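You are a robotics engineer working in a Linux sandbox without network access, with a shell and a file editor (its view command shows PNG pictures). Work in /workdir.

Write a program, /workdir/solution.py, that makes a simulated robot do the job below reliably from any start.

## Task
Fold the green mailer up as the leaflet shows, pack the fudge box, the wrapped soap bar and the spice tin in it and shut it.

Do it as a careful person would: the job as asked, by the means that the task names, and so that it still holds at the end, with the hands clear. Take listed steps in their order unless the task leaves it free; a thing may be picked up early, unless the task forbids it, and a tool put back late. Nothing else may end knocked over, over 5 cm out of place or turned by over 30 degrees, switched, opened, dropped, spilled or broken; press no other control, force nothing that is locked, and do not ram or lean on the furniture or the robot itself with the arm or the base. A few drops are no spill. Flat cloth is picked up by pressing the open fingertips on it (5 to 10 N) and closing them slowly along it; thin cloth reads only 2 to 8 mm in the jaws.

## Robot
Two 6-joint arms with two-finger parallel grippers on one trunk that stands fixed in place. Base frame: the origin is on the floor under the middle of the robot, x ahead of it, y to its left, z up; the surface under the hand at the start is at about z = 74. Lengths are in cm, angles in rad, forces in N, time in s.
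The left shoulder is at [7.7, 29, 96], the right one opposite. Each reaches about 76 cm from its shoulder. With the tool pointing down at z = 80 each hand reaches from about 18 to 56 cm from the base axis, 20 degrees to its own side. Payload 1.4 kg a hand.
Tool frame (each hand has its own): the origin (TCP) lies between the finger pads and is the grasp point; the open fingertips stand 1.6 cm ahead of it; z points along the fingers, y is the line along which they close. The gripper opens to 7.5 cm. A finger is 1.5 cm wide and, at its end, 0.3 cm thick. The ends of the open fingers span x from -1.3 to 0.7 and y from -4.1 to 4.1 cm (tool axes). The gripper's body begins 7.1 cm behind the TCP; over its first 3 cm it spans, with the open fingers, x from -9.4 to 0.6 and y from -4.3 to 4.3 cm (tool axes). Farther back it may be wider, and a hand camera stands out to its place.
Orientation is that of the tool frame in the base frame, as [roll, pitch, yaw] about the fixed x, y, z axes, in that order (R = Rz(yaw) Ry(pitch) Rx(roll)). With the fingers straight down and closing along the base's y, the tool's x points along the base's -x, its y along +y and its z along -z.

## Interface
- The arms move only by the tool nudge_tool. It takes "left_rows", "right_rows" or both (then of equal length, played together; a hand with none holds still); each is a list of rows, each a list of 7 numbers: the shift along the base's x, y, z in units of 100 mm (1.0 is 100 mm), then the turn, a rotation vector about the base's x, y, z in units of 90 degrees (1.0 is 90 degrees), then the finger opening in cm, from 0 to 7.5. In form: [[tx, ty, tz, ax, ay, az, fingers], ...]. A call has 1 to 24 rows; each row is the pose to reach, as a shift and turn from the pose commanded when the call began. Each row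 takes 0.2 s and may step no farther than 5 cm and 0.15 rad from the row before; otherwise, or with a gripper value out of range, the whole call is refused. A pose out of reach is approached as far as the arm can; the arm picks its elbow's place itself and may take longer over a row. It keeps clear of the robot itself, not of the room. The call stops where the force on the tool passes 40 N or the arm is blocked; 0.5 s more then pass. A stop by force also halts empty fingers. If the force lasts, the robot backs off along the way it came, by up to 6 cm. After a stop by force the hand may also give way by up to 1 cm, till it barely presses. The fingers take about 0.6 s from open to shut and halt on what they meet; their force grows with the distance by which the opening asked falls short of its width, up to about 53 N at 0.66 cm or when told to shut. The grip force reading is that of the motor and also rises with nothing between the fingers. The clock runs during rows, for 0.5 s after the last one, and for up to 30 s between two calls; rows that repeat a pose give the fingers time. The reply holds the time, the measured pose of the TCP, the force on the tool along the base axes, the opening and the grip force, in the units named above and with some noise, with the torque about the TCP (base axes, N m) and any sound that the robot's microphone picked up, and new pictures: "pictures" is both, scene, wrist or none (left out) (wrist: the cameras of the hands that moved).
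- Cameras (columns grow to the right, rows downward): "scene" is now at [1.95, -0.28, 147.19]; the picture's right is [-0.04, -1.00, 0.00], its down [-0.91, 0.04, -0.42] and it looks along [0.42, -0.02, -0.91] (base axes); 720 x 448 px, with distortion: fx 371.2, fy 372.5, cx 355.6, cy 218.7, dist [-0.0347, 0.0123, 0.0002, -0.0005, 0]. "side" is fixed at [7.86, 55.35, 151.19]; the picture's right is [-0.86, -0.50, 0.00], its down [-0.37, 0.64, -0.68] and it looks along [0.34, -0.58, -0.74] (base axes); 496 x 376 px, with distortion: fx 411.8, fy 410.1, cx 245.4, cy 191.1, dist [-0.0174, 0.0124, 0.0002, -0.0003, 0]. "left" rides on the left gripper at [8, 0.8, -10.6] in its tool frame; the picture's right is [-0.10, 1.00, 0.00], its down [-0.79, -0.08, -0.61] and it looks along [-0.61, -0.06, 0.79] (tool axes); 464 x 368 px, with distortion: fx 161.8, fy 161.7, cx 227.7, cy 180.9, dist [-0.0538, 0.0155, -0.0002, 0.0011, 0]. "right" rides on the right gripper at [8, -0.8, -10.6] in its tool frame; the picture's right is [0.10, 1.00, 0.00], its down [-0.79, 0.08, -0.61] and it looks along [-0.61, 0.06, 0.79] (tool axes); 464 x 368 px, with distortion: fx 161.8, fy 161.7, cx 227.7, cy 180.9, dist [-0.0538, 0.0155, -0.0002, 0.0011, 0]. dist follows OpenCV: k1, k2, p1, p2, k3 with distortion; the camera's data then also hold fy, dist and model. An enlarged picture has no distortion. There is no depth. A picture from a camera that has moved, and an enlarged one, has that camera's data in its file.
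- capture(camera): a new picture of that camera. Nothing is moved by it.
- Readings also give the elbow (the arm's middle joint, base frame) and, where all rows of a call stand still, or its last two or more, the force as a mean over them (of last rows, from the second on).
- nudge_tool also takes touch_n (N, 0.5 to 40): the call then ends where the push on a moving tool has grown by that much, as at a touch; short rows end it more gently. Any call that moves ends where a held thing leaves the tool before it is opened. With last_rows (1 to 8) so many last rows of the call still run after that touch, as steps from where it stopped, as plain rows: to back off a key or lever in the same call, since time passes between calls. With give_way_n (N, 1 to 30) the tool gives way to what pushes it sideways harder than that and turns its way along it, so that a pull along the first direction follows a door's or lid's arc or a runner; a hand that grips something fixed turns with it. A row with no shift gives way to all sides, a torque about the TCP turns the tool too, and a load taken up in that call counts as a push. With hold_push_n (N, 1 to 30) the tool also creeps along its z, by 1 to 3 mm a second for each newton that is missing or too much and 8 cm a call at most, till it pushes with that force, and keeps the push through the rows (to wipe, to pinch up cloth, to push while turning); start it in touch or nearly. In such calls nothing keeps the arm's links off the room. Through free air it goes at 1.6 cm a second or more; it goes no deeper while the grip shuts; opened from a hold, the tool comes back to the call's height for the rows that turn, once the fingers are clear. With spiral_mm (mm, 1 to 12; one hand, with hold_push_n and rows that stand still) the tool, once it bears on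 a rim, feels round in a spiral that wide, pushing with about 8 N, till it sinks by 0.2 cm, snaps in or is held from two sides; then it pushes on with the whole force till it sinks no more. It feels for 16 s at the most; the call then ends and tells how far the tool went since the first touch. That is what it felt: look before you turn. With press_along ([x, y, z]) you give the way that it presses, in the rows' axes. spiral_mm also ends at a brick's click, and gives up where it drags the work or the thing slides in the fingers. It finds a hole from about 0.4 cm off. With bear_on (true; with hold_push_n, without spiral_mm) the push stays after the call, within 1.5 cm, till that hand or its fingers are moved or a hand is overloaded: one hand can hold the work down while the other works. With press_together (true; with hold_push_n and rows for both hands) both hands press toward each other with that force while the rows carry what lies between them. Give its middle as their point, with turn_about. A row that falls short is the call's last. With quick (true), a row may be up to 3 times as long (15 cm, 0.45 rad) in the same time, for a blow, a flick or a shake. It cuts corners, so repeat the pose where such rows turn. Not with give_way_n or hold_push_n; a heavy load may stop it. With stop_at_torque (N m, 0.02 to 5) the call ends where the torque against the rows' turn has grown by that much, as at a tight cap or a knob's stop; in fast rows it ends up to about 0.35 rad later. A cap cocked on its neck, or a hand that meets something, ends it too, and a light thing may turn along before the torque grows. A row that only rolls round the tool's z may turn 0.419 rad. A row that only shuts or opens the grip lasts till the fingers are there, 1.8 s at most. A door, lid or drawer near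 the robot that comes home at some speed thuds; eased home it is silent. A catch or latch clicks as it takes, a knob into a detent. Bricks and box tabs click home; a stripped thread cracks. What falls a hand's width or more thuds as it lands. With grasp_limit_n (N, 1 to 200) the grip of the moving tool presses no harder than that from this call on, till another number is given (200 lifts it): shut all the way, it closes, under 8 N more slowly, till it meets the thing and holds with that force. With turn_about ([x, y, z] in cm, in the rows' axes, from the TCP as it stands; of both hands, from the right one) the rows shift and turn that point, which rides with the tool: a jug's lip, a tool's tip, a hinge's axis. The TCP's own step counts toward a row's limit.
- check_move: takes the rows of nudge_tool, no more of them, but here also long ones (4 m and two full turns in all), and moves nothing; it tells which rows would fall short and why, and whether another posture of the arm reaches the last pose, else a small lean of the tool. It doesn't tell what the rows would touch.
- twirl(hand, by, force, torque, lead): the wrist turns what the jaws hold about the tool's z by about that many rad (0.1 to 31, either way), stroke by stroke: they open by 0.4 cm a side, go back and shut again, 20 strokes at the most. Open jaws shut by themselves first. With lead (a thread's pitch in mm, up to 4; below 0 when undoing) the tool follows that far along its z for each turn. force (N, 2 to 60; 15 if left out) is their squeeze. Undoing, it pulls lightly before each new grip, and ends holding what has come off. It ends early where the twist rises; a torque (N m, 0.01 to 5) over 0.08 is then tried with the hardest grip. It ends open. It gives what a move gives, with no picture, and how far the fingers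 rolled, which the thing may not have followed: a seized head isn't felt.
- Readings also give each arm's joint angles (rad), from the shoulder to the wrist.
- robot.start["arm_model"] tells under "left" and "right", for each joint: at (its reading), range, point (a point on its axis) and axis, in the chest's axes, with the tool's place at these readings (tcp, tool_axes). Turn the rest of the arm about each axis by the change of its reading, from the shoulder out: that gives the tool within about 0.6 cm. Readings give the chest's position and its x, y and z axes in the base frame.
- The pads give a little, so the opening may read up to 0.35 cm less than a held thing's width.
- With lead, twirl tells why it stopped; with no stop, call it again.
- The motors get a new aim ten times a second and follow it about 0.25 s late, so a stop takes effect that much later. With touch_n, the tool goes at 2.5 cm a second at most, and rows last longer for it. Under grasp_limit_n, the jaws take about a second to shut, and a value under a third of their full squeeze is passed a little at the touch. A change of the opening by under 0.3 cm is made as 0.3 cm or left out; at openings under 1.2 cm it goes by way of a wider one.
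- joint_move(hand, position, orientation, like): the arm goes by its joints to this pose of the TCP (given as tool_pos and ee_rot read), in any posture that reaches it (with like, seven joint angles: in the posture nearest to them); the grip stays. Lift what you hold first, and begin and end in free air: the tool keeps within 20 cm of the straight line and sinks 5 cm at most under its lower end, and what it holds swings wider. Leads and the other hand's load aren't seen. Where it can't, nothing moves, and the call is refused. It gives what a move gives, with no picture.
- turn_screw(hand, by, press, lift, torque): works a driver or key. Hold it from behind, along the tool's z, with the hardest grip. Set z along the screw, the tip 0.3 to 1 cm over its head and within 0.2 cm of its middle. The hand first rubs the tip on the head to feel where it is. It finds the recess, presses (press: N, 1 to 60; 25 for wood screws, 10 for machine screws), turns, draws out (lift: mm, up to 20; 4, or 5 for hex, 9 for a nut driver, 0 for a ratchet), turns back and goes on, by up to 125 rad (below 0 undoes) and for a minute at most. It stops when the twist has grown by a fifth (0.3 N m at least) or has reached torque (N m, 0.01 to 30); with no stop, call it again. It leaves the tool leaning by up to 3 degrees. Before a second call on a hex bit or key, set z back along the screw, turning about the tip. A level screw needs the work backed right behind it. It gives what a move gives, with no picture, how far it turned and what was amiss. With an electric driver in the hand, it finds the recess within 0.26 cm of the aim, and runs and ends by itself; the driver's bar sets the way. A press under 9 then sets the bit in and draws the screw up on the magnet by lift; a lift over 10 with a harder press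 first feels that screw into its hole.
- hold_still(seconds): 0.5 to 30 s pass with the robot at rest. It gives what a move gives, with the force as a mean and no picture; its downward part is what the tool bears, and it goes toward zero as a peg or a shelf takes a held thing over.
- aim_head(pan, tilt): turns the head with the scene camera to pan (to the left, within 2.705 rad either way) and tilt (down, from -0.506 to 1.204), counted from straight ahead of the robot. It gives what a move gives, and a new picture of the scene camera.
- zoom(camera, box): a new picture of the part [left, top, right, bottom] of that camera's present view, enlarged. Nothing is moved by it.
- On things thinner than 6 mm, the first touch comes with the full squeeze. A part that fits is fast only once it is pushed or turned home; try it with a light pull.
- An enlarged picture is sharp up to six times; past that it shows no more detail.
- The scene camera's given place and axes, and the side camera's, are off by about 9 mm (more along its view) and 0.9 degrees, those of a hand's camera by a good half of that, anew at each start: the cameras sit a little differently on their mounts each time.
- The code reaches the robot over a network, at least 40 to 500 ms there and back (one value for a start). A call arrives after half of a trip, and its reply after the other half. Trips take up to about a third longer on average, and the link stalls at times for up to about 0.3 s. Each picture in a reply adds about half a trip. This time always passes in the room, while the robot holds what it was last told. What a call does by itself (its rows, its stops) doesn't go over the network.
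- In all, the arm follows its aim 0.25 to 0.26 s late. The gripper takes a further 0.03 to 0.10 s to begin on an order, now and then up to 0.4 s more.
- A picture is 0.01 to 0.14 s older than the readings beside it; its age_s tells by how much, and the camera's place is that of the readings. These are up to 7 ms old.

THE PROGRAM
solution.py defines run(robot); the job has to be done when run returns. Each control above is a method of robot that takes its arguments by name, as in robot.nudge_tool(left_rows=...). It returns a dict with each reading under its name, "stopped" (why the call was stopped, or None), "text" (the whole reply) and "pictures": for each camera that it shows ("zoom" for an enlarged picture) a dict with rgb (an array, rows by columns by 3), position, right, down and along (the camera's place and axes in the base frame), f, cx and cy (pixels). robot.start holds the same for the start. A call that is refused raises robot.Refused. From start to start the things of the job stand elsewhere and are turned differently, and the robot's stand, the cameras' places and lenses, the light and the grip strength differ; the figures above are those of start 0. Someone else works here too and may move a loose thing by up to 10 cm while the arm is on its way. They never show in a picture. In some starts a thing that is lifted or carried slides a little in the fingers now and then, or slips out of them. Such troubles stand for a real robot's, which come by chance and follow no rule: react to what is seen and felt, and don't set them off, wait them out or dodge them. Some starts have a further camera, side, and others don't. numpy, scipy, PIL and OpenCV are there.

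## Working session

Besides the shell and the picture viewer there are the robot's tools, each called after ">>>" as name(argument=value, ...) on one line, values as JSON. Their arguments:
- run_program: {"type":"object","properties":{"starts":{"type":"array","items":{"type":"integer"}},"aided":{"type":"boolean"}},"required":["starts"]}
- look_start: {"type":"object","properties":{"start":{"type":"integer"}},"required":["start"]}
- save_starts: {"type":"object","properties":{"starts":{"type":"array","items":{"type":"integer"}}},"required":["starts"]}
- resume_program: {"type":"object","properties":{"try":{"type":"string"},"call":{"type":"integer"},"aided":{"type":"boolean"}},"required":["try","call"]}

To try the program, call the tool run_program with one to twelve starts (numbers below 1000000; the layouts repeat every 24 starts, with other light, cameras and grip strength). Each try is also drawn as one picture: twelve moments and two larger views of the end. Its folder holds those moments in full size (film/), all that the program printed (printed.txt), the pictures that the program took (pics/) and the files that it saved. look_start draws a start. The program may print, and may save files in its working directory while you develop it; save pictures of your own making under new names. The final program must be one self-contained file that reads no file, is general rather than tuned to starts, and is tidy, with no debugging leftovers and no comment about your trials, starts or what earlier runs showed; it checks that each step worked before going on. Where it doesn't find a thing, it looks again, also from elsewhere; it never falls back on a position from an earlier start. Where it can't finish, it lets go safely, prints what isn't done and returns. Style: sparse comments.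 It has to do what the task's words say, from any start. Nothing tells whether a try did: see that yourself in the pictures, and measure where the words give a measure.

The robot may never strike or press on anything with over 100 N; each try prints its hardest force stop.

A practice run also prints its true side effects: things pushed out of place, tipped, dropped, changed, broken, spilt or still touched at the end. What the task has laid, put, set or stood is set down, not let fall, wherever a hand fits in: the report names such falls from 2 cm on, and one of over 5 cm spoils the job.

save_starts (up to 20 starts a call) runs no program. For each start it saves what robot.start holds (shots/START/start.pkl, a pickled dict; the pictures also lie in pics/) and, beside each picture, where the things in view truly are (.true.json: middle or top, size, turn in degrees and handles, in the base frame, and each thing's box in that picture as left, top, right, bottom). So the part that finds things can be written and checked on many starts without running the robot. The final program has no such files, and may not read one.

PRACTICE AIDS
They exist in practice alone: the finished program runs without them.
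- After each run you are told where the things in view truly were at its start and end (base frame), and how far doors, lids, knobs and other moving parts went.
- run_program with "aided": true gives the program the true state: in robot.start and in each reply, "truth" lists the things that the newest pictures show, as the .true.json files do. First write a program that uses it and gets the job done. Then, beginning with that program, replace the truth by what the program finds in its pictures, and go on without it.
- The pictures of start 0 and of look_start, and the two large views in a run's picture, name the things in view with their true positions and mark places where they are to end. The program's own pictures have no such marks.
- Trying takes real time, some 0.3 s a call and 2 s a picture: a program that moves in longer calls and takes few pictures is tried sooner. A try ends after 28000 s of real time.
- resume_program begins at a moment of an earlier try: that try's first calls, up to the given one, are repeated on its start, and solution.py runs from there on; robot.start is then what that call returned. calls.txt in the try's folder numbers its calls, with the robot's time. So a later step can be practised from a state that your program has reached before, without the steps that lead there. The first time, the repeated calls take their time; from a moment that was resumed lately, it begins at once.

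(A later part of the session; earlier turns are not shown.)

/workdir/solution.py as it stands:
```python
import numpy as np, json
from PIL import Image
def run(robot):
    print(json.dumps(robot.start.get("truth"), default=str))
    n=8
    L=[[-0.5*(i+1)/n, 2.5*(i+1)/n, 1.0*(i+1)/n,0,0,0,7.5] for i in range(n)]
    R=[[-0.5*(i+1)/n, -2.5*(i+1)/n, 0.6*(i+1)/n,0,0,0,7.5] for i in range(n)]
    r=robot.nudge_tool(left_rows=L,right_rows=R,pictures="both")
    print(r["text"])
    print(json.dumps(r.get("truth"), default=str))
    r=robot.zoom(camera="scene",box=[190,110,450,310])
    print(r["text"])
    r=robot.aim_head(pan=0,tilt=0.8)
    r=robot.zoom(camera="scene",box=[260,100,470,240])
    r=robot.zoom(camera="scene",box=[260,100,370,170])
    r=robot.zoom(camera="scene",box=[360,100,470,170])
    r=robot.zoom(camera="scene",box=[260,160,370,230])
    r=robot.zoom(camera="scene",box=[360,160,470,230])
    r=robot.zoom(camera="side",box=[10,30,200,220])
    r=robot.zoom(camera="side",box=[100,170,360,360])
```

View /workdir/pics/leaf.png

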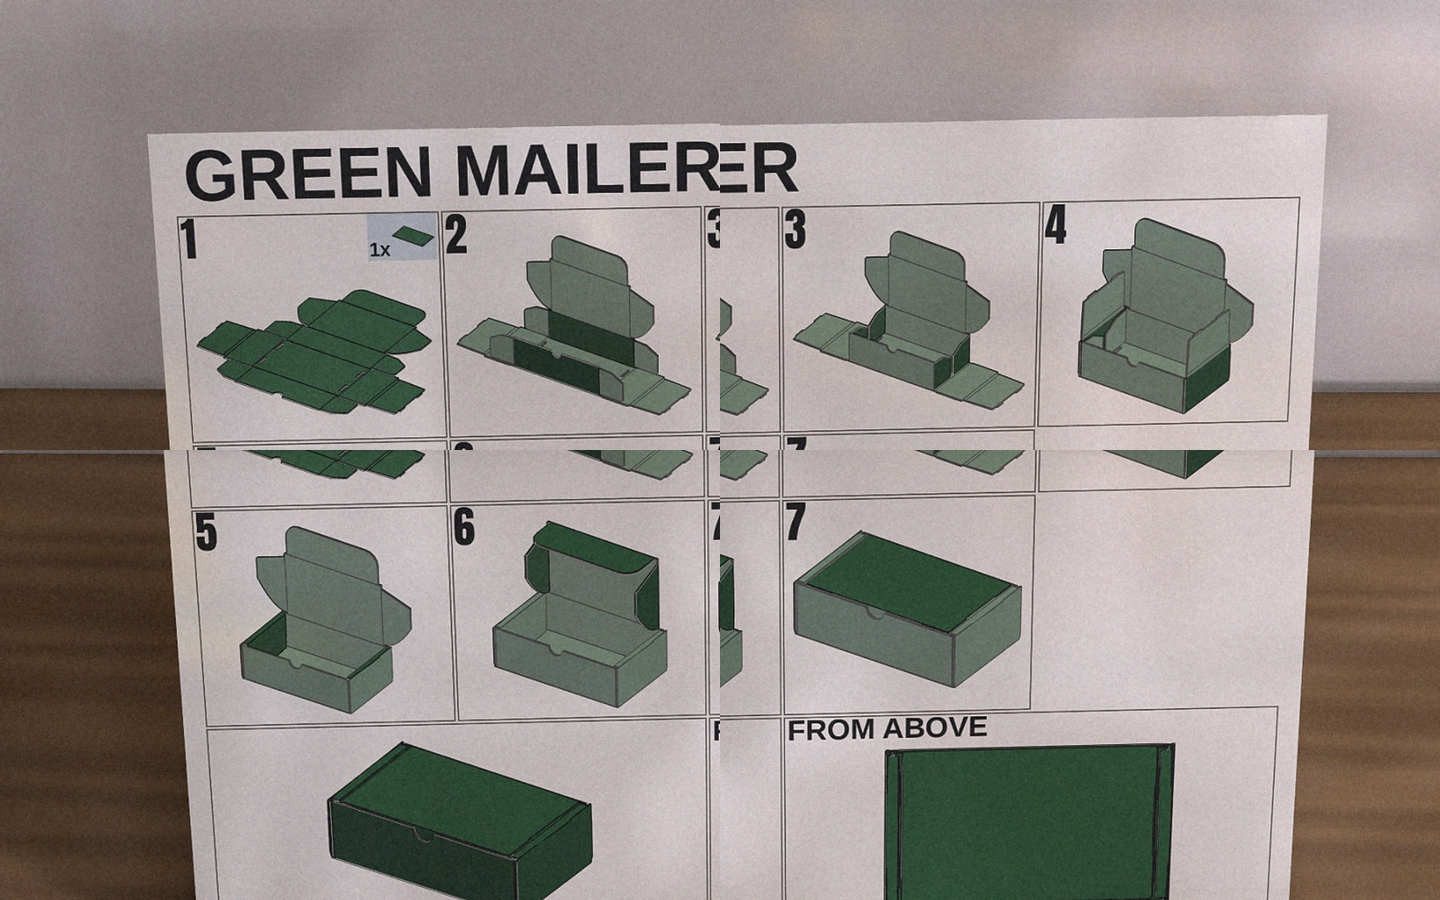

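View /workdir/pics/all.png

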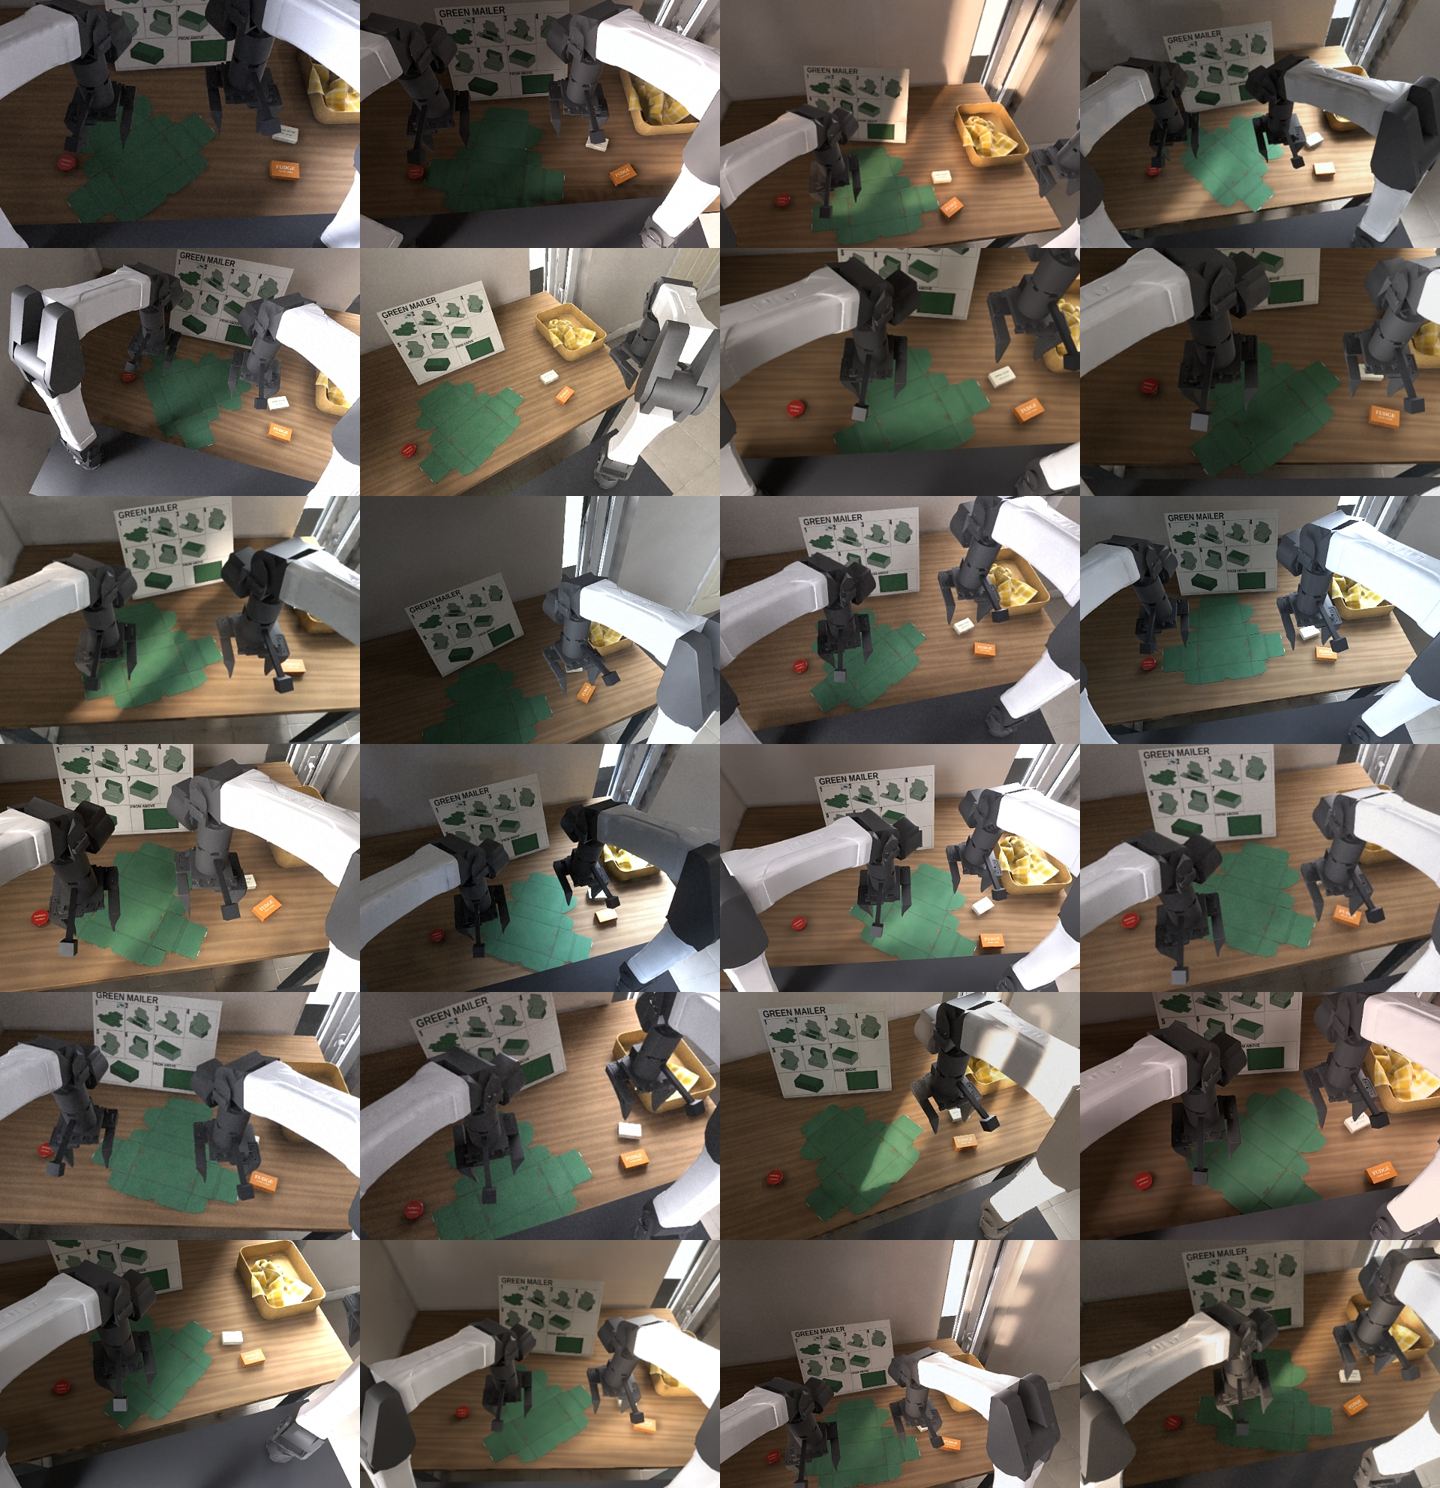

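```bash
cd /workdir; python3 - <<'EOF'
import pickle,numpy as np
np.set_printoptions(precision=2,suppress=True,linewidth=200)
for i in range(24):
    s=pickle.load(open(f'shots/{i}/start.pkl','rb'))
    p=s['pictures']['scene']
    print(i,p['position'],p['rgb'].shape[:2],round(p['f']),s['head pan, tilt'],s['left_tool_pos'],s['right_tool_pos'],'side' in s['pictures'], s['arm_model']['left']['point'][0], s['chest position'], s['pictures']['left']['rgb'].shape[:2], s['pictures']['left']['f'])
EOF
```

```text
0 [  1.95  -0.28 147.19] (448, 720) 371 [-0.042, 1.141] [30.68, 13.01, 95.22] [30.63, -12.54, 99.77] True [6.0, 30.0, -4.09] [0.0, 0.02, 96.0] (368, 464) 161.8
1 [  1.73  -0.54 147.04] (448, 720) 316 [-0.084, 1.166] [28.58, 17.27, 99.41] [30.87, -12.12, 97.86] True [6.0, 30.0, -4.09] [0.01, 0.0, 96.01] (368, 464) 161.8
2 [  3.27  -1.1  148.53] (448, 720) 299 [-0.138, 0.958] [31.94, 10.07, 95.11] [25.7, -47.28, 97.82] True [6.0, 30.0, -4.09] [-0.01, 0.01, 96.01] (368, 464) 161.8
3 [  2.39  -1.08 147.64] (448, 720) 284 [-0.154, 1.077] [35.73, 16.83, 95.25] [31.28, -10.77, 95.23] True [6.0, 30.0, -4.09] [0.0, -0.0, 95.99] (368, 464) 161.8
4 [  1.49   1.84 147.05] (448, 720) 286 [0.295, 1.164] [34.32, 19.57, 95.17] [32.12, -8.12, 95.24] True [6.0, 30.0, -4.09] [0.01, -0.01, 96.02] (368, 464) 161.8
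5 [  1.91  -3.87 148.12] (448, 720) 296 [-0.538, 1.011] [29.51, 40.54, 97.59] [21.55, -51.1, 99.66] True [6.0, 30.0, -4.09] [-0.01, -0.0, 96.0] (368, 464) 161.8
6 [  1.53  -0.32 146.89] (448, 720) 360 [-0.051, 1.19] [27.09, 3.17, 95.28] [30.19, -25.53, 102.3] True [6.0, 30.0, -4.09] [0.02, -0.0, 95.99] (368, 464) 161.8
7 [  2.14  -0.04 147.35] (448, 720) 390 [-0.005, 1.119] [26.35, 6.06, 100.98] [31.65, -23.44, 95.08] True [6.0, 30.0, -4.09] [0.01, 0.01, 96.02] (368, 464) 161.8
8 [  2.8   -0.42 147.96] (448, 720) 351 [-0.056, 1.031] [30.95, 11.74, 95.2] [28.21, -17.77, 99.84] True [6.0, 30.0, -4.09] [-0.02, 0.01, 96.0] (368, 464) 161.8
9 [  3.4   -3.35 149.45] (448, 720) 303 [-0.396, 0.848] [35.62, 47.68, 95.31] [31.22, -24.06, 100.75] True [6.0, 30.0, -4.09] [0.02, -0.0, 95.98] (368, 464) 161.8
10 [  1.93  -1.27 147.28] (448, 720) 291 [-0.192, 1.129] [26.71, 5.56, 95.26] [30.95, -24.38, 100.91] True [6.0, 30.0, -4.09] [0.02, 0.0, 95.99] (368, 464) 161.8
11 [  2.31  -1.09 147.56] (448, 720) 290 [-0.155, 1.087] [35.82, 16.68, 95.35] [28.13, -17.84, 100.51] True [6.0, 30.0, -4.09] [-0.01, -0.0, 95.99] (368, 464) 161.8
12 [  2.66  -1.04 147.88] (448, 720) 393 [-0.143, 1.042] [31.59, 10.87, 95.27] [30.69, -12.47, 97.92] True [6.0, 30.0, -4.09] [0.01, -0.01, 96.0] (368, 464) 161.8
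13 [  2.32  -1.89 147.73] (448, 720) 284 [-0.265, 1.063] [27.07, 3.37, 95.3] [31.19, -24.06, 95.03] True [6.0, 30.0, -4.09] [-0.01, -0.01, 96.01] (368, 464) 161.8
14 [  2.21  -0.54 147.42] (448, 720) 296 [-0.079, 1.108] [27.18, 1.66, 95.22] [32.53, -22.18, 95.06] True [6.0, 30.0, -4.09] [-0.0, 0.01, 96.01] (368, 464) 161.8
15 [  2.73  -1.75 148.07] (448, 720) 387 [-0.236, 1.018] [26.62, 4.78, 95.35] [29.88, -25.66, 95.06] True [6.0, 30.0, -4.09] [-0.01, 0.0, 95.98] (368, 464) 161.8
16 [  2.96   0.28 148.1 ] (448, 720) 377 [0.037, 1.014] [34.46, 19.55, 95.22] [31.78, -9.91, 95.22] True [6.0, 30.0, -4.09] [0.01, 0.01, 96.0] (368, 464) 161.8
17 [  2.06  -2.12 147.56] (448, 720) 365 [-0.307, 1.087] [26.99, -1.85, 95.41] [31.26, -36.78, 97.14] True [6.0, 30.0, -4.09] [-0.01, 0.01, 96.01] (368, 464) 161.8
18 [  1.83  -2.52 147.49] (448, 720) 330 [-0.374, 1.1] [30.21, 38.9, 97.36] [29.23, -26.84, 100.44] True [6.0, 30.0, -4.09] [-0.02, 0.01, 95.99] (368, 464) 161.8
19 [  1.73  -1.13 147.1 ] (448, 720) 374 [-0.176, 1.155] [27.05, 3.72, 95.39] [30.94, -24.32, 95.19] True [6.0, 30.0, -4.09] [0.0, -0.01, 96.01] (368, 464) 161.8
20 [  1.24  -1.61 146.83] (448, 720) 324 [-0.269, 1.201] [27.23, 1.46, 95.45] [25.38, -58.86, 95.33] True [6.0, 30.0, -4.09] [-0.01, -0.0, 96.0] (368, 464) 161.8
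21 [  2.96  -0.07 148.1 ] (448, 720) 298 [-0.009, 1.014] [32.56, 7.63, 95.18] [33.53, -20.57, 95.19] True [6.0, 30.0, -4.09] [-0.0, -0.0, 96.0] (368, 464) 161.8
22 [  3.81  -2.23 149.48] (448, 720) 296 [-0.26, 0.843] [31.73, 9.58, 95.29] [34.78, -18.35, 95.14] True [6.0, 30.0, -4.09] [-0.01, -0.01, 96.0] (368, 464) 161.8
23 [  2.04  -1.26 147.37] (448, 720) 327 [-0.187, 1.115] [27.02, -2.18, 95.48] [29.25, -32.49, 99.98] True [6.0, 30.0, -4.09] [0.01, 0.0, 96.01] (368, 464) 161.8
```

```bash
mkdir -p /workdir/dev; cd /workdir
cat > dev/lib.py <<'EOF'
import numpy as np, json
from scipy.spatial.transform import Rotation as Rot
from scipy.optimize import least_squares
np.set_printoptions(precision=2, suppress=True, linewidth=200)
A = lambda *a: np.array(a, float)
def unit(v):
    v = np.asarray(v, float); return v / np.linalg.norm(v)
def rv(axis, ang):
    return Rot.from_rotvec(unit(axis) * ang).as_matrix()
def frame(z, x):
    z = unit(z); x = np.asarray(x, float); x = unit(x - z * (x @ z))
    return np.stack([x, np.cross(z, x), z], 1)
DOWN = frame([0, 0, -1], [-1, 0, 0])
rad = np.radians

class Kin:
    def __init__(s, m, chest=(0, 0, 96.0)):
        k = [0, 1, 3, 4, 5, 6]
        s.at = np.array(m["at"])[k]; s.rng = np.array(m["range"])[k]
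        s.pt = np.array(m["point"])[k] + chest; s.ax = np.array([unit(m["axis"][i]) for i in k])
        s.tcp = np.array(m["tcp"]) + chest; s.R = np.array(m["tool_axes"]).T
        u, _, vt = np.linalg.svd(s.R); s.R = u @ vt
    def fk(s, q, full=False):
        R = np.eye(3); t = np.zeros(3); P = []; Ax = []
        for i in range(6):
            P.append(R @ s.pt[i] + t); Ax.append(R @ s.ax[i])
            Ri = rv(s.ax[i], q[i] - s.at[i])
            t = R @ (s.pt[i] - Ri @ s.pt[i]) + t; R = R @ Ri
        out = (R @ s.tcp + t, R @ s.R)
        return out + (np.array(P), np.array(Ax)) if full else out
    def ik(s, p, R, q0=None, n=60, margin=0.02):
        q = np.array(s.at if q0 is None else q0, float)
        for _ in range(n):
            pp, RR, P, Ax = s.fk(q, True)
            e = np.r_[p - pp, 20 * Rot.from_matrix(R @ RR.T).as_rotvec()]
            if np.linalg.norm(e) < 1e-3: break
            J = np.r_[np.cross(Ax, pp - P).T, 20 * Ax.T]
            dq = J.T @ np.linalg.solve(J @ J.T + 0.5 * np.eye(6), e)
            dq *= min(1, 0.4 / (np.abs(dq).max() + 1e-9))
            q = np.clip(q + dq, s.rng[:, 0] + margin, s.rng[:, 1] - margin)
        return q, np.linalg.norm(e)

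class Bot:
    def __init__(s, robot, cmd=None):
        s.r = robot; s.last = robot.start; s.truth = {}
        s.cmd = {}; s.grip = {}
        for h in ("left", "right"):
            s.cmd[h] = s.pose(h); s.grip[h] = s.last[h + "_grip_width"]
        if cmd:
            for h, (p, r, g) in cmd.items():
                s.cmd[h] = (np.array(p), Rot.from_rotvec(r).as_matrix()); s.grip[h] = g
        s.note(s.last)
    def dump(s):
        print("CMD", json.dumps({h: [s.cmd[h][0].round(3).tolist(), Rot.from_matrix(s.cmd[h][1]).as_rotvec().round(4).tolist(), s.grip[h]] for h in s.cmd}))
    def note(s, r):
        for t in r.get("truth") or []:
            s.truth[t["name"].replace("green mailer ", "")] = dict(t, t=r.get("t"))
    def pose(s, h):
        return np.array(s.last[h + "_tool_pos"], float), Rot.from_euler("xyz", s.last[h + "_ee_rot"]).as_matrix()
    def force(s, h):
        return np.array(s.last[h + "_wrist_force"])
    def q(s, h):
        return np.array(s.last[h + "_joint angles"])[[0, 1, 3, 4, 5, 6]]
    def box(s):
        t = s.truth["green mailer"]; y = rad(t["yaw"])
        R = np.array([[np.cos(y), -np.sin(y), 0], [np.sin(y), np.cos(y), 0], [0, 0, 1]])
        if R[0, 1] < 0: R = R @ np.diag([-1, -1, 1.])
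        return A(t["centre"][0], t["centre"][1], 74.0), R
    def angles(s):
        ab = lambda n: "".join(w[0] for w in n.split()).upper()
        t = s.truth["green mailer"]
        return f"box {t['centre']} {t['yaw']} tilt {t['tilt']} | " + " ".join(f"{ab(n)}={t['now']:.0f}" for n, t in sorted(s.truth.items()) if "now" in t and t["t"] == s.last.get("t"))
    def rows(s, h, way, step, turn):
        p0, R0 = s.cmd[h]; p, R, g = p0, R0, s.grip[h]; out = []
        for w in way:
            p1 = p if w[0] is None else np.asarray(w[0], float)
            R1 = R if len(w) < 2 or w[1] is None else w[1]
            g1 = g if len(w) < 3 or w[2] is None else w[2]
            d = Rot.from_matrix(R1 @ R.T).as_rotvec()
            n = max(1, int(np.ceil(max(np.linalg.norm(p1 - p) / step, np.linalg.norm(d) / turn) - 1e-6)))
            for i in range(1, n + 1):
                out.append((p + (p1 - p) * i / n, Rot.from_rotvec(d * i / n).as_matrix() @ R, g1))
            p, R, g = p1, R1, g1
        return out
    def go(s, left=None, right=None, step=3.0, turn=0.12, **kw):
        seq = {h: s.rows(h, w, step, turn) for h, w in (("left", left), ("right", right)) if w}
        n = max(len(v) for v in seq.values())
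        for h in seq: seq[h] += [seq[h][-1]] * (n - len(seq[h]))
        pics = kw.pop("pictures", None)
        for i in range(0, n, 24):
            args = {}
            for h, v in seq.items():
                p0, R0 = s.cmd[h]
                args[h + "_rows"] = [[*map(float, (p - p0) / 10), *map(float, Rot.from_matrix(R @ R0.T).as_rotvec() / (np.pi / 2)), float(g)] for p, R, g in v[i:i + 24]]
            if pics and i + 24 >= n: args["pictures"] = pics
            r = s.last = s.r.nudge_tool(**args, **kw); s.note(r)
            for h, v in seq.items():
                p, R, g = v[min(i + 23, n - 1)]; s.cmd[h] = (p, R); s.grip[h] = g
            if r["stopped"]:
                print("STOP", r["stopped"])
                for h in seq: s.cmd[h] = s.pose(h)
                return r
        return r
    def show(s, h, tag=""):
        p, R = s.pose(h); c, Rc = s.cmd[h]
        print(tag, h[0], "p", p, "err", p - c, np.degrees(Rot.from_matrix(R @ Rc.T).as_rotvec()).round(1), "F", s.force(h), "g", s.last[h + "_grip_width"])
    def zoom_at(s, P, half, cam="scene"):
        c = s.cam[cam]; d = np.asarray(P) - c["position"]; z = d @ c["along"]
        x = c["cx"] + c["f"] * (d @ c["right"]) / z; y = c["cy"] + c["f"] * (d @ c["down"]) / z
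        H, W = c["rgb"].shape[:2]; w = c["f"] * half / z; hh = w * H / W
        x = np.clip(x, w, W - w); y = np.clip(y, hh, H - hh)
        r = s.r.zoom(camera=cam, box=[int(x - w), int(y - hh), int(x + w), int(y + hh)]); s.note(r)
        return r
EOF
cat > dev/exp01.py <<'EOF'
def run(robot):
    b = Bot(robot); b.cam = dict(robot.start["pictures"])
    c = b.cam["scene"]["position"]
    P = A(36, -2, 100)
    d = unit(P - c)
    b.go(left=[(A(28, 40, 100), DOWN)])
    side = unit(np.cross(d, [0, 1, 0]))
    # fingers pointing to the left, seen along tool y and along tool x
    for R, g in ((frame([0.3, 1, 0], -np.cross([0.3,1,0], d)), 0), (frame([0.3, 1, 0], -d), 0), (frame([0.3, 1, 0], -d), 7.5), (frame([0.3, 1, 0], -d), 3)):
        r = b.go(right=[(P, R, g), (P, R, g)], pictures="wrist")
        b.show("right"); print(b.q("right"))
        r = b.zoom_at(b.pose("right")[0] - 5 * R[:, 2], 14)
        print(r["text"]); print(r.keys())
EOF
cat dev/lib.py dev/exp01.py > solution.py
```

```text
(no output)
```

>>> run_program(starts=[2], aided=true)

```text
start 2: the program ran to its end; ended at 13 s after 10 calls; force stops 0; side effects: none; picture: runs/004_start2/film.png
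truly, at the start (base frame, cm): green mailer middle [38.6, 1.6, 74.1], turned -86.0 degrees; fudge box middle [34.6, -25.5, 75.0], turned -60.0 degrees; green mailer inside top [39.0, 1.6, 74.3], turned -86.0 degrees; wrapped soap bar middle [48.0, -25.0, 75.0], turned -90.0 degrees; spice tin middle [44.6, 35.1, 75.0], turned -100.0 degrees; green mailer left front ear middle [29.2, 12.9, 74.1], turned to -0.0 degrees (shut 90.0, open 0.0); green mailer left outer wall middle [37.6, 14.4, 74.1], turned to -0.0 degrees (shut 90.0, open 0.0); green mailer front wall middle [30.0, 0.9, 74.1], turned to 0.0 degrees (shut 90.0, open 0.0); green mailer left wall top middle [37.4, 17.8, 74.1], turned to 0.0 degrees (shut 90.0, open 0.0); green mailer left inner wall middle [37.1, 21.1, 74.1], turned to 0.0 degrees (shut 90.0, open 0.0); green mailer left back ear middle [46.3, 14.2, 74.1], turned to 0.0 degrees (shut 90.0, open 0.0); green mailer back wall middle [47.3, 2.2, 74.1], turned to -0.0 degrees (shut 90.0, open 0.0); green mailer right front ear middle [31.0, -11.0, 74.1], turned to -0.0 degrees (shut 90.0, open 0.0); green mailer right outer wall middle [39.6, -11.3, 74.1], turned to -0.0 degrees (shut 90.0, open 0.0); green mailer left lid wing middle [55.1, 13.8, 74.1], turned to 0.0 degrees (shut 90.0, open 0.0); green mailer lid middle [55.8, 2.9, 74.1], turned to -0.0 degrees (shut 90.0, open 0.0)
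truly, at the end (base frame, cm): green mailer middle [38.6, 1.6, 74.1], turned -86.0 degrees; fudge box middle [34.6, -25.5, 75.0], turned -60.0 degrees; green mailer inside top [39.0, 1.6, 74.3], turned -86.0 degrees; wrapped soap bar middle [48.0, -25.0, 75.0], turned -90.0 degrees; spice tin middle [44.6, 35.1, 75.0], turned -100.0 degrees; green mailer left inner wall middle [37.1, 21.1, 74.1], turned to 0.0 degrees (shut 90.0, open 0.0); green mailer left wall top middle [37.4, 17.8, 74.1], turned to 0.0 degrees (shut 90.0, open 0.0); green mailer right inner wall middle [40.1, -18.0, 74.1], turned to 0.0 degrees (shut 90.0, open 0.0); green mailer left front ear middle [29.2, 12.9, 74.1], turned to -0.0 degrees (shut 90.0, open 0.0); green mailer left outer wall middle [37.6, 14.4, 74.1], turned to -0.0 degrees (shut 90.0, open 0.0); green mailer right wall top middle [39.8, -14.7, 74.1], turned to 0.0 degrees (shut 90.0, open 0.0); green mailer right front ear middle [31.0, -11.0, 74.1], turned to -0.0 degrees (shut 90.0, open 0.0); green mailer right outer wall middle [39.6, -11.3, 74.1], turned to -0.0 degrees (shut 90.0, open 0.0); green mailer left back ear middle [46.3, 14.2, 74.1], turned to 0.0 degrees (shut 90.0, open 0.0)
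truly, parts that move: green mailer left front ear turns from 90 (shut) to 0 (open) degrees: -0 at the start, -0 to -0 on the way, -0 at the end; green mailer left outer wall turns from 90 (shut) to 0 (open) degrees: -0 at the start, -0 to -0 on the way, -0 at the end; green mailer front wall turns from 90 (shut) to 0 (open) degrees: 0 at the start, 0 to 0 on the way, 0 at the end; green mailer left wall top turns from 90 (shut) to 0 (open) degrees: 0 at the start, 0 to 0 on the way, 0 at the end; green mailer left inner wall turns from 90 (shut) to 0 (open) degrees: 0 at the start, 0 to 0 on the way, 0 at the end; green mailer left back ear turns from 90 (shut) to 0 (open) degrees: 0 at the start, 0 to 0 on the way, 0 at the end; green mailer back wall turns from 90 (shut) to 0 (open) degrees: -0 at the start, -0 to -0 on the way, -0 at the end; green mailer right front ear turns from 90 (shut) to 0 (open) degrees: -0 at the start, -0 to -0 on the way, -0 at the end
 r p [ 26.54 -41.92  97.98] err [ -9.46 -39.92  -2.02] [-45.1 -94.6 104.6] F [-2.  -0.1  0.5] g 0.0
[-0.49  0.25  1.61  1.52  1.56 -0.23]
4.73 times; it has an f, cx and cy of its own
dict_keys(['stopped', 'text', '4.73 times; it has an f, cx and cy of its own', 'truth', 'pictures'])
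 r p [ 26.65 -41.72  97.95] err [ -9.35 -39.72  -2.05] [-129.1  -68.4  -14.4] F [ 0.5 -0.1  0.9] g 0.0
[-0.93 -1.13  2.87  0.17  0.9  -0.24]
4.73 times; it has an f, cx and cy of its own
dict_keys(['stopped', 'text', '4.73 times; it has an f, cx and cy of its own', 'truth', 'pictures'])
 r p [ 26.7  -41.68  98.18] err [ -9.3  -39.68  -1.82] [-129.3  -68.8  -14.9] F [-0.1 -0.7  1.3] g 7.5
[-0.93 -1.13  2.87  0.16  0.9  -0.23]
4.73 times; it has an f, cx and cy of its own
dict_keys(['stopped', 'text', '4.73 times; it has an f, cx and cy of its own', 'truth', 'pictures'])
 r p [ 26.72 -41.7   98.2 ] err [ -9.28 -39.7   -1.8 ] [-129.5  -69.1  -15.2] F [-0.9  0.4  1. ] g 3.0
[-0.93 -1.14  2.88  0.15  0.9  -0.23]
4.73 times; it has an f, cx and cy of its own
dict_keys(['stopped', 'text', '4.73 times; it has an f, cx and cy of its own', 'truth', 'pictures'])
```

```bash
cd /workdir; cat runs/004_start2/calls.txt; python3 - <<'EOF'
import pickle
exec(open('dev/lib.py').read())
s=pickle.load(open('shots/2/start.pkl','rb'))
K=Kin(s['arm_model']['right'])
print(s['right_ee_rot'], K.at, K.pt, K.ax, K.tcp)
c=s['pictures']['scene']['position'];P=A(36,-2,100);d=unit(P-c)
for R in (frame([0.3, 1, 0], -np.cross([0.3,1,0], d)),frame([0.3, 1, 0], np.cross([0.3,1,0], d)),frame([0.3, 1, 0], -d),frame([0.3, 1, 0], d)):
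    print(R[:,0],K.ik(P,R))
print(K.ik(A(35,-10,80),DOWN))
EOF
```

```text
1 2.8 s nudge_tool
2 4.3 s nudge_tool
3 5.2 s nudge_tool
4 5.4 s zoom
5 9.2 s nudge_tool
6 9.4 s zoom
7 11.1 s nudge_tool
8 11.4 s zoom
9 12.7 s nudge_tool
10 12.9 s zoom
[-3.135, -0.005, 3.129] [-0.62  0.09  1.74  1.31  1.58 -0.61] [[  6.   -30.    91.91]
 [  7.63 -31.16  96.  ]
 [  9.63 -32.58 122.29]
 [ 30.17 -47.22 121.83]
 [ 33.39 -49.51 114.44]
 [ 30.16 -47.25 110.9 ]] [[ 0.    0.    1.  ]
 [ 0.58  0.81  0.  ]
 [ 0.58  0.81  0.  ]
 [ 0.58  0.81  0.  ]
 [-0.81  0.58 -0.  ]
 [-0.   -0.01 -1.  ]] [ 25.7  -47.29  97.82]
[ 0.8  -0.24  0.55] (array([ 0.14,  1.18,  3.03, -1.52,  0.05,  2.04]), np.float64(34.395720596389594))
[-0.8   0.24 -0.55] (array([ 0.37,  0.2 ,  2.49, -1.12,  0.66,  0.99]), np.float64(0.00031825706982975245))
[-0.52  0.16  0.84] (array([ 0.38,  0.47,  2.56, -1.45,  0.67,  2.04]), np.float64(10.727413607364282))
[ 0.52 -0.16 -0.84] (array([ 0.51, -0.  ,  2.65, -1.08,  0.8 , -0.58]), np.float64(0.00011834503631047475))
(array([0.54, 0.63, 1.74, 0.77, 1.57, 0.54]), np.float64(4.8203621384628735e-05))
```

```bash
cd /workdir; cat >> dev/lib.py <<'EOF'
    def jway(s, h, p, R, g=None):
        if not hasattr(s, "K"): raise RuntimeError
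        K = s.K[h]; q0, _ = K.ik(*s.cmd[h], s.q(h)); q1, e = K.ik(p, R, q0)
        if e > 0.1: print("IK short", h, e, q1)
        n = int(np.abs(q1 - q0).max() / 0.1) + 1
        return [K.fk(q0 + (q1 - q0) * i / n) + (g,) for i in range(1, n + 1)]
EOF
cat > dev/exp01.py <<'EOF'
def run(robot):
    b = Bot(robot); b.cam = dict(robot.start["pictures"])
    b.K = {h: Kin(robot.start["arm_model"][h]) for h in ("left", "right")}
    c = b.cam["scene"]["position"]
    P = A(36, -2, 100)
    d = unit(P - c)
    b.go(left=[(A(28, 40, 100), DOWN)])
    for R, g in ((frame([0.3, 1, 0], np.cross([0.3,1,0], d)), 0), (frame([0.3, 1, 0], d), 0), (frame([0.3, 1, 0], d), 7.5), (frame([0.3, 1, 0], d), 3)):
        r = b.go(right=b.jway("right", P, R, g) + [(P, R, g)] * 2, pictures="wrist")
        b.show("right"); print(b.q("right"))
        t = r["text"]
        r = b.zoom_at(b.pose("right")[0] - 5 * R[:, 2], 14)
    print(t)
    r = b.go(right=[(P + A(40, 0, 0),)], step=4)
    print(r["text"])
    r = b.go(right=[(P,)], step=4)
    b.show("right")
EOF
cat dev/lib.py dev/exp01.py > solution.py
```

```text
(no output)
```

>>> run_program(starts=[2], aided=true)

```text
start 2: the program ran to its end; ended at 24 s after 12 calls; force stops 0; side effects: none; picture: runs/005_start2/film.png
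truly, at the start (base frame, cm): green mailer middle [38.6, 1.6, 74.1], turned -86.0 degrees; fudge box middle [34.6, -25.5, 75.0], turned -60.0 degrees; green mailer inside top [39.0, 1.6, 74.3], turned -86.0 degrees; wrapped soap bar middle [48.0, -25.0, 75.0], turned -90.0 degrees; spice tin middle [44.6, 35.1, 75.0], turned -100.0 degrees; green mailer left front ear middle [29.2, 12.9, 74.1], turned to -0.0 degrees (shut 90.0, open 0.0); green mailer left outer wall middle [37.6, 14.4, 74.1], turned to -0.0 degrees (shut 90.0, open 0.0); green mailer front wall middle [30.0, 0.9, 74.1], turned to 0.0 degrees (shut 90.0, open 0.0); green mailer left wall top middle [37.4, 17.8, 74.1], turned to 0.0 degrees (shut 90.0, open 0.0); green mailer left inner wall middle [37.1, 21.1, 74.1], turned to 0.0 degrees (shut 90.0, open 0.0); green mailer left back ear middle [46.3, 14.2, 74.1], turned to 0.0 degrees (shut 90.0, open 0.0); green mailer back wall middle [47.3, 2.2, 74.1], turned to -0.0 degrees (shut 90.0, open 0.0); green mailer right front ear middle [31.0, -11.0, 74.1], turned to -0.0 degrees (shut 90.0, open 0.0); green mailer right outer wall middle [39.6, -11.3, 74.1], turned to -0.0 degrees (shut 90.0, open 0.0); green mailer left lid wing middle [55.1, 13.8, 74.1], turned to 0.0 degrees (shut 90.0, open 0.0); green mailer lid middle [55.8, 2.9, 74.1], turned to -0.0 degrees (shut 90.0, open 0.0)
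truly, at the end (base frame, cm): green mailer middle [38.6, 1.6, 74.1], turned -86.0 degrees; fudge box middle [34.6, -25.5, 75.0], turned -60.0 degrees; green mailer inside top [39.0, 1.6, 74.3], turned -86.0 degrees; wrapped soap bar middle [48.0, -25.0, 75.0], turned -90.0 degrees; spice tin middle [44.6, 35.1, 75.0], turned -100.0 degrees; green mailer front wall middle [30.0, 0.9, 74.1], turned to 0.0 degrees (shut 90.0, open 0.0); green mailer right front ear middle [31.0, -11.0, 74.1], turned to -0.0 degrees (shut 90.0, open 0.0); green mailer right outer wall middle [39.6, -11.3, 74.1], turned to -0.0 degrees (shut 90.0, open 0.0); green mailer right wall top middle [39.8, -14.7, 74.1], turned to 0.0 degrees (shut 90.0, open 0.0); green mailer left front ear middle [29.2, 12.9, 74.1], turned to -0.0 degrees (shut 90.0, open 0.0); green mailer back wall middle [47.3, 2.2, 74.1], turned to -0.0 degrees (shut 90.0, open 0.0); green mailer right back ear middle [48.1, -9.7, 74.1], turned to 0.0 degrees (shut 90.0, open 0.0); green mailer left outer wall middle [37.6, 14.4, 74.1], turned to -0.0 degrees (shut 90.0, open 0.0); green mailer right inner wall middle [40.1, -18.0, 74.1], turned to 0.0 degrees (shut 90.0, open 0.0); green mailer left wall top middle [37.4, 17.8, 74.1], turned to 0.0 degrees (shut 90.0, open 0.0); green mailer left back ear middle [46.3, 14.2, 74.1], turned to 0.0 degrees (shut 90.0, open 0.0)
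truly, parts that move: green mailer left front ear turns from 90 (shut) to 0 (open) degrees: -0 at the start, -0 to -0 on the way, -0 at the end; green mailer left outer wall turns from 90 (shut) to 0 (open) degrees: -0 at the start, -0 to -0 on the way, -0 at the end; green mailer front wall turns from 90 (shut) to 0 (open) degrees: 0 at the start, 0 to 0 on the way, 0 at the end; green mailer left wall top turns from 90 (shut) to 0 (open) degrees: 0 at the start, 0 to 0 on the way, 0 at the end; green mailer left inner wall turns from 90 (shut) to 0 (open) degrees: 0 at the start, 0 to 0 on the way, 0 at the end; green mailer left back ear turns from 90 (shut) to 0 (open) degrees: 0 at the start, 0 to 0 on the way, 0 at the end; green mailer back wall turns from 90 (shut) to 0 (open) degrees: -0 at the start, -0 to -0 on the way, -0 at the end; green mailer right front ear turns from 90 (shut) to 0 (open) degrees: -0 at the start, -0 to -0 on the way, -0 at the end
 r p [ 36.71  -2.01 100.55] err [ 0.71 -0.01  0.55] [-0.1 -1.3 -0.8] F [ 0.9 -0.4  1.5] g 0.0
[ 0.36  0.2   2.47 -1.1   0.67  0.98]
 r p [ 36.32  -1.92 100.11] err [0.32 0.08 0.11] [ 0.5  0.3 -0.1] F [ 1.7  1.1 -1.1] g 0.0
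[ 0.5   0.01  2.64 -1.09  0.8  -0.56]
 r p [ 36.31  -1.93 100.06] err [0.31 0.07 0.06] [ 0.2  0.1 -0. ] F [ 1.7  0.5 -1.1] g 7.5
[ 0.5   0.01  2.64 -1.08  0.8  -0.57]
 r p [ 36.29  -1.93 100.03] err [0.29 0.07 0.03] [ 0.3  0.2 -0. ] F [ 1.9 -0.2 -0.8] g 3.0
[ 0.5   0.01  2.64 -1.09  0.8  -0.57]
t: 18.3
left_tool_pos: [27.86, 40.33, 100.01]
left_ee_rot: [3.128, 0.005, -3.138]
left_wrist_force: [-1.3, -1.6, -0.9]
left_mean force: [-1.41, -0.78, -0.96]
left_moment: [0.06, -0.03, -0.02]
left_grip_width: 7.5
left_gripper_force: 0.1
left_joint angles: [-0.368, 0.031, 0.0, 1.712, 1.388, 1.581, -0.365]
left_elbow: [8.69, 31.0, 122.39]
right_tool_pos: [36.29, -1.93, 100.03]
right_ee_rot: [-1.564, 0.998, -0.286]
right_wrist_force: [1.9, -0.2, -0.8]
right_mean force: [1.47, 0.72, -0.26]
right_moment: [0.02, 0.0, 0.03]
right_grip_width: 3.0
right_gripper_force: 0.1
right_joint angles: [0.504, 0.01, 0.0, 2.641, -1.086, 0.798, -0.569]
right_elbow: [8.01, -28.89, 122.39]
right joints allow a turn about the tool's z of: [2.618, -1.396]
chest position: [-0.01, 0.01, 96.01]
chest axes: [[1.0, 0.0, 0.0], [0.0, 1.0, 0.0], [0.0, 0.0, 1.0]]
head pan, tilt: [-0.138, 0.958]
t: 21.4
left_tool_pos: [27.87, 40.33, 100.02]
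left_ee_rot: [3.128, 0.005, -3.138]
left_wrist_force: [-1.2, -0.4, -2.2]
left_moment: [-0.03, -0.03, 0.03]
left_grip_width: 7.5
left_gripper_force: 0.0
left_joint angles: [-0.368, 0.033, 0.0, 1.712, 1.388, 1.581, -0.365]
left_elbow: [8.69, 31.0, 122.39]
right_tool_pos: [72.18, -1.85, 101.23]
right_ee_rot: [-1.546, 0.97, -0.277]
right_wrist_force: [-1.8, -0.5, 0.6]
right_moment: [0.02, -0.04, -0.06]
right_grip_width: 3.0
right_gripper_force: 0.0
right_joint angles: [0.216, 1.382, 0.0, 0.29, -0.131, 0.513, -0.576]
right_elbow: [33.3, -23.99, 100.89]
right hand out of reach, approached as far as the arm can: row 10 (row 10: the arm is stretched; short by 3.7 cm and 0.0 rad)
right joints allow a turn about the tool's z of: [0.0, 0.0]
chest position: [-0.01, 0.01, 96.01]
chest axes: [[1.0, 0.0, 0.0], [0.0, 1.0, 0.0], [0.0, 0.0, 1.0]]
head pan, tilt: [-0.138, 0.958]
 r p [32.25 -2.05 99.51] err [-3.75 -0.05 -0.49] [-0.3  1.2  1.4] F [ 0.9  0.6 -0.4] g 3.0
```

```bash
cd /workdir; cat > dev/mont.py <<'EOF'
import sys
from PIL import Image, ImageDraw
# usage: mont.py out cols width gain files...
out, cols, W, gain = sys.argv[1], int(sys.argv[2]), int(sys.argv[3]), float(sys.argv[4])
fs = sys.argv[5:]
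ims = [Image.open(f).convert('RGB') for f in fs]
ims = [m.resize((W, int(m.size[1] * W / m.size[0])), Image.LANCZOS) for m in ims]
H = max(m.size[1] for m in ims)
o = Image.new('RGB', (cols * W, H * ((len(ims) + cols - 1) // cols)))
for i, m in enumerate(ims):
    m = m.point(lambda v: int(255 * (v / 255) ** (1 / gain)))
    ImageDraw.Draw(m).text((3, 3), fs[i].split('/')[-1][:-4], fill=(255, 255, 0))
    o.paste(m, ((i % cols) * W, (i // cols) * H))
o.save(out)
EOF
ls runs/005_start2/pics/*.png; python3 dev/mont.py pics/m.png 2 720 1.8 runs/005_start2/pics/*zoom.png
```

```text
runs/005_start2/pics/000_left.png
runs/005_start2/pics/000_right.png
runs/005_start2/pics/000_scene.png
runs/005_start2/pics/000_side.png
runs/005_start2/pics/004_right.png
runs/005_start2/pics/005_zoom.png
runs/005_start2/pics/006_right.png
runs/005_start2/pics/008_zoom.png
runs/005_start2/pics/009_right.png
runs/005_start2/pics/010_zoom.png
runs/005_start2/pics/011_right.png
runs/005_start2/pics/012_zoom.png
```

View /workdir/pics/m.png

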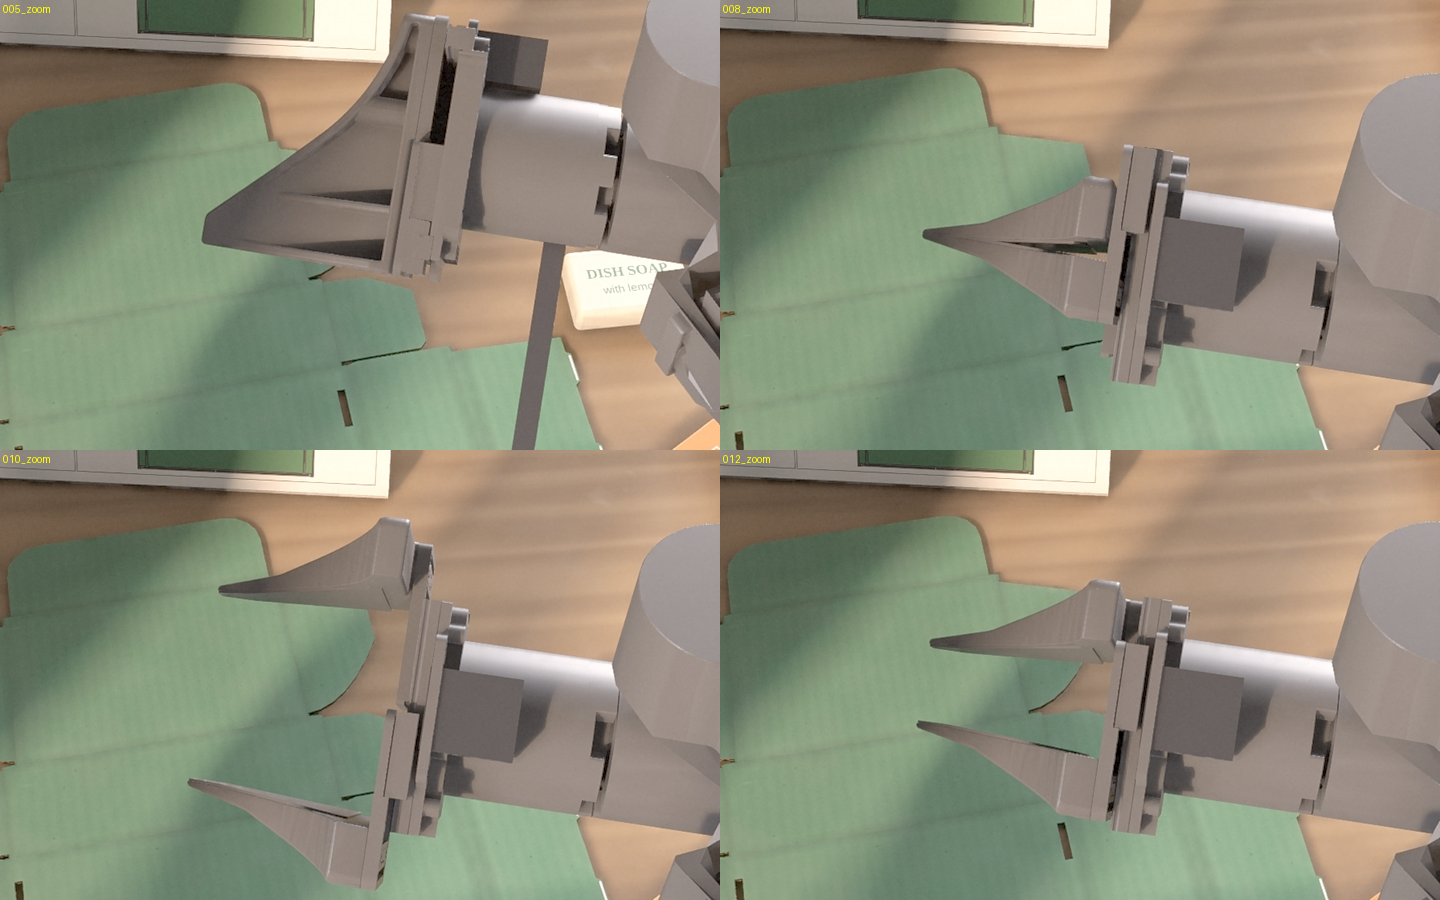

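```bash
cd /workdir
cat >> dev/lib.py <<'EOF'

def setup(robot, cmd=None, model=None):
    b = Bot(robot, cmd); b.cam = dict(robot.start["pictures"])
    m = robot.start.get("arm_model") or model
    b.K = {h: Kin(m[h]) for h in ("left", "right")}
    return b
TIP = A(0, 0, 1.6)
def tcp(tip, R, off=TIP):
    return np.asarray(tip) - R @ off
EOF
cat > dev/exp02.py <<'EOF'
def run(robot):
    b = setup(robot)
    O, B = b.box(); W = lambda u, v, z: O + B @ A(u, v, z); D = lambda *a: B @ A(*a)
    RL = frame(D(0.5, 0.0, -1), D(-1, -0.5, 0))
    RR = frame(D(0, 0.3, -1), D(1, 0, 0))
    b.go(left=b.jway("left", tcp(W(-5, 0, 4), RL), RL, 0), right=b.jway("right", tcp(W(4, -13.5, 6), RR), RR, 0), pictures="scene")
    print(b.q("left"), b.q("right"))
    for z in (1, 0.5, 0, -0.5, -1, -1.5, -2):
        b.go(left=[(tcp(W(-5, 0, z), RL),)] * 3, right=[(tcp(W(4, -13.5, max(z, -1)), RR),)] * 3)
        b.show("left", z); b.show("right", z)
    def tipb(h):
        p, R = b.pose(h); return B.T @ (p + R @ TIP - O)
    for v, z in ((-12.5, -1), (-12, -1), (-11.5, -0.7), (-11, -0.5), (-11, 0), (-11, 0.5), (-11, 1), (-10.8, 1.5), (-10.3, 2), (-9.5, 2.5), (-8, 3), (-6.5, 3.5), (-5, 3.5)):
        b.go(right=[(tcp(W(4, v, z), RR),)] * 2)
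        print(v, z, tipb("right"), b.force("right"), b.angles())
        if z in (-0.5, 1.5, 3): b.zoom_at(W(0, -6, 2), 16)
    b.go(right=[(tcp(W(4, -13, 4), RR),)] * 2)
    print(b.angles())
    b.zoom_at(W(0, -6, 2), 16)
    print(b.angles())
EOF
cat dev/lib.py dev/exp02.py > solution.py
```

```text
(no output)
```

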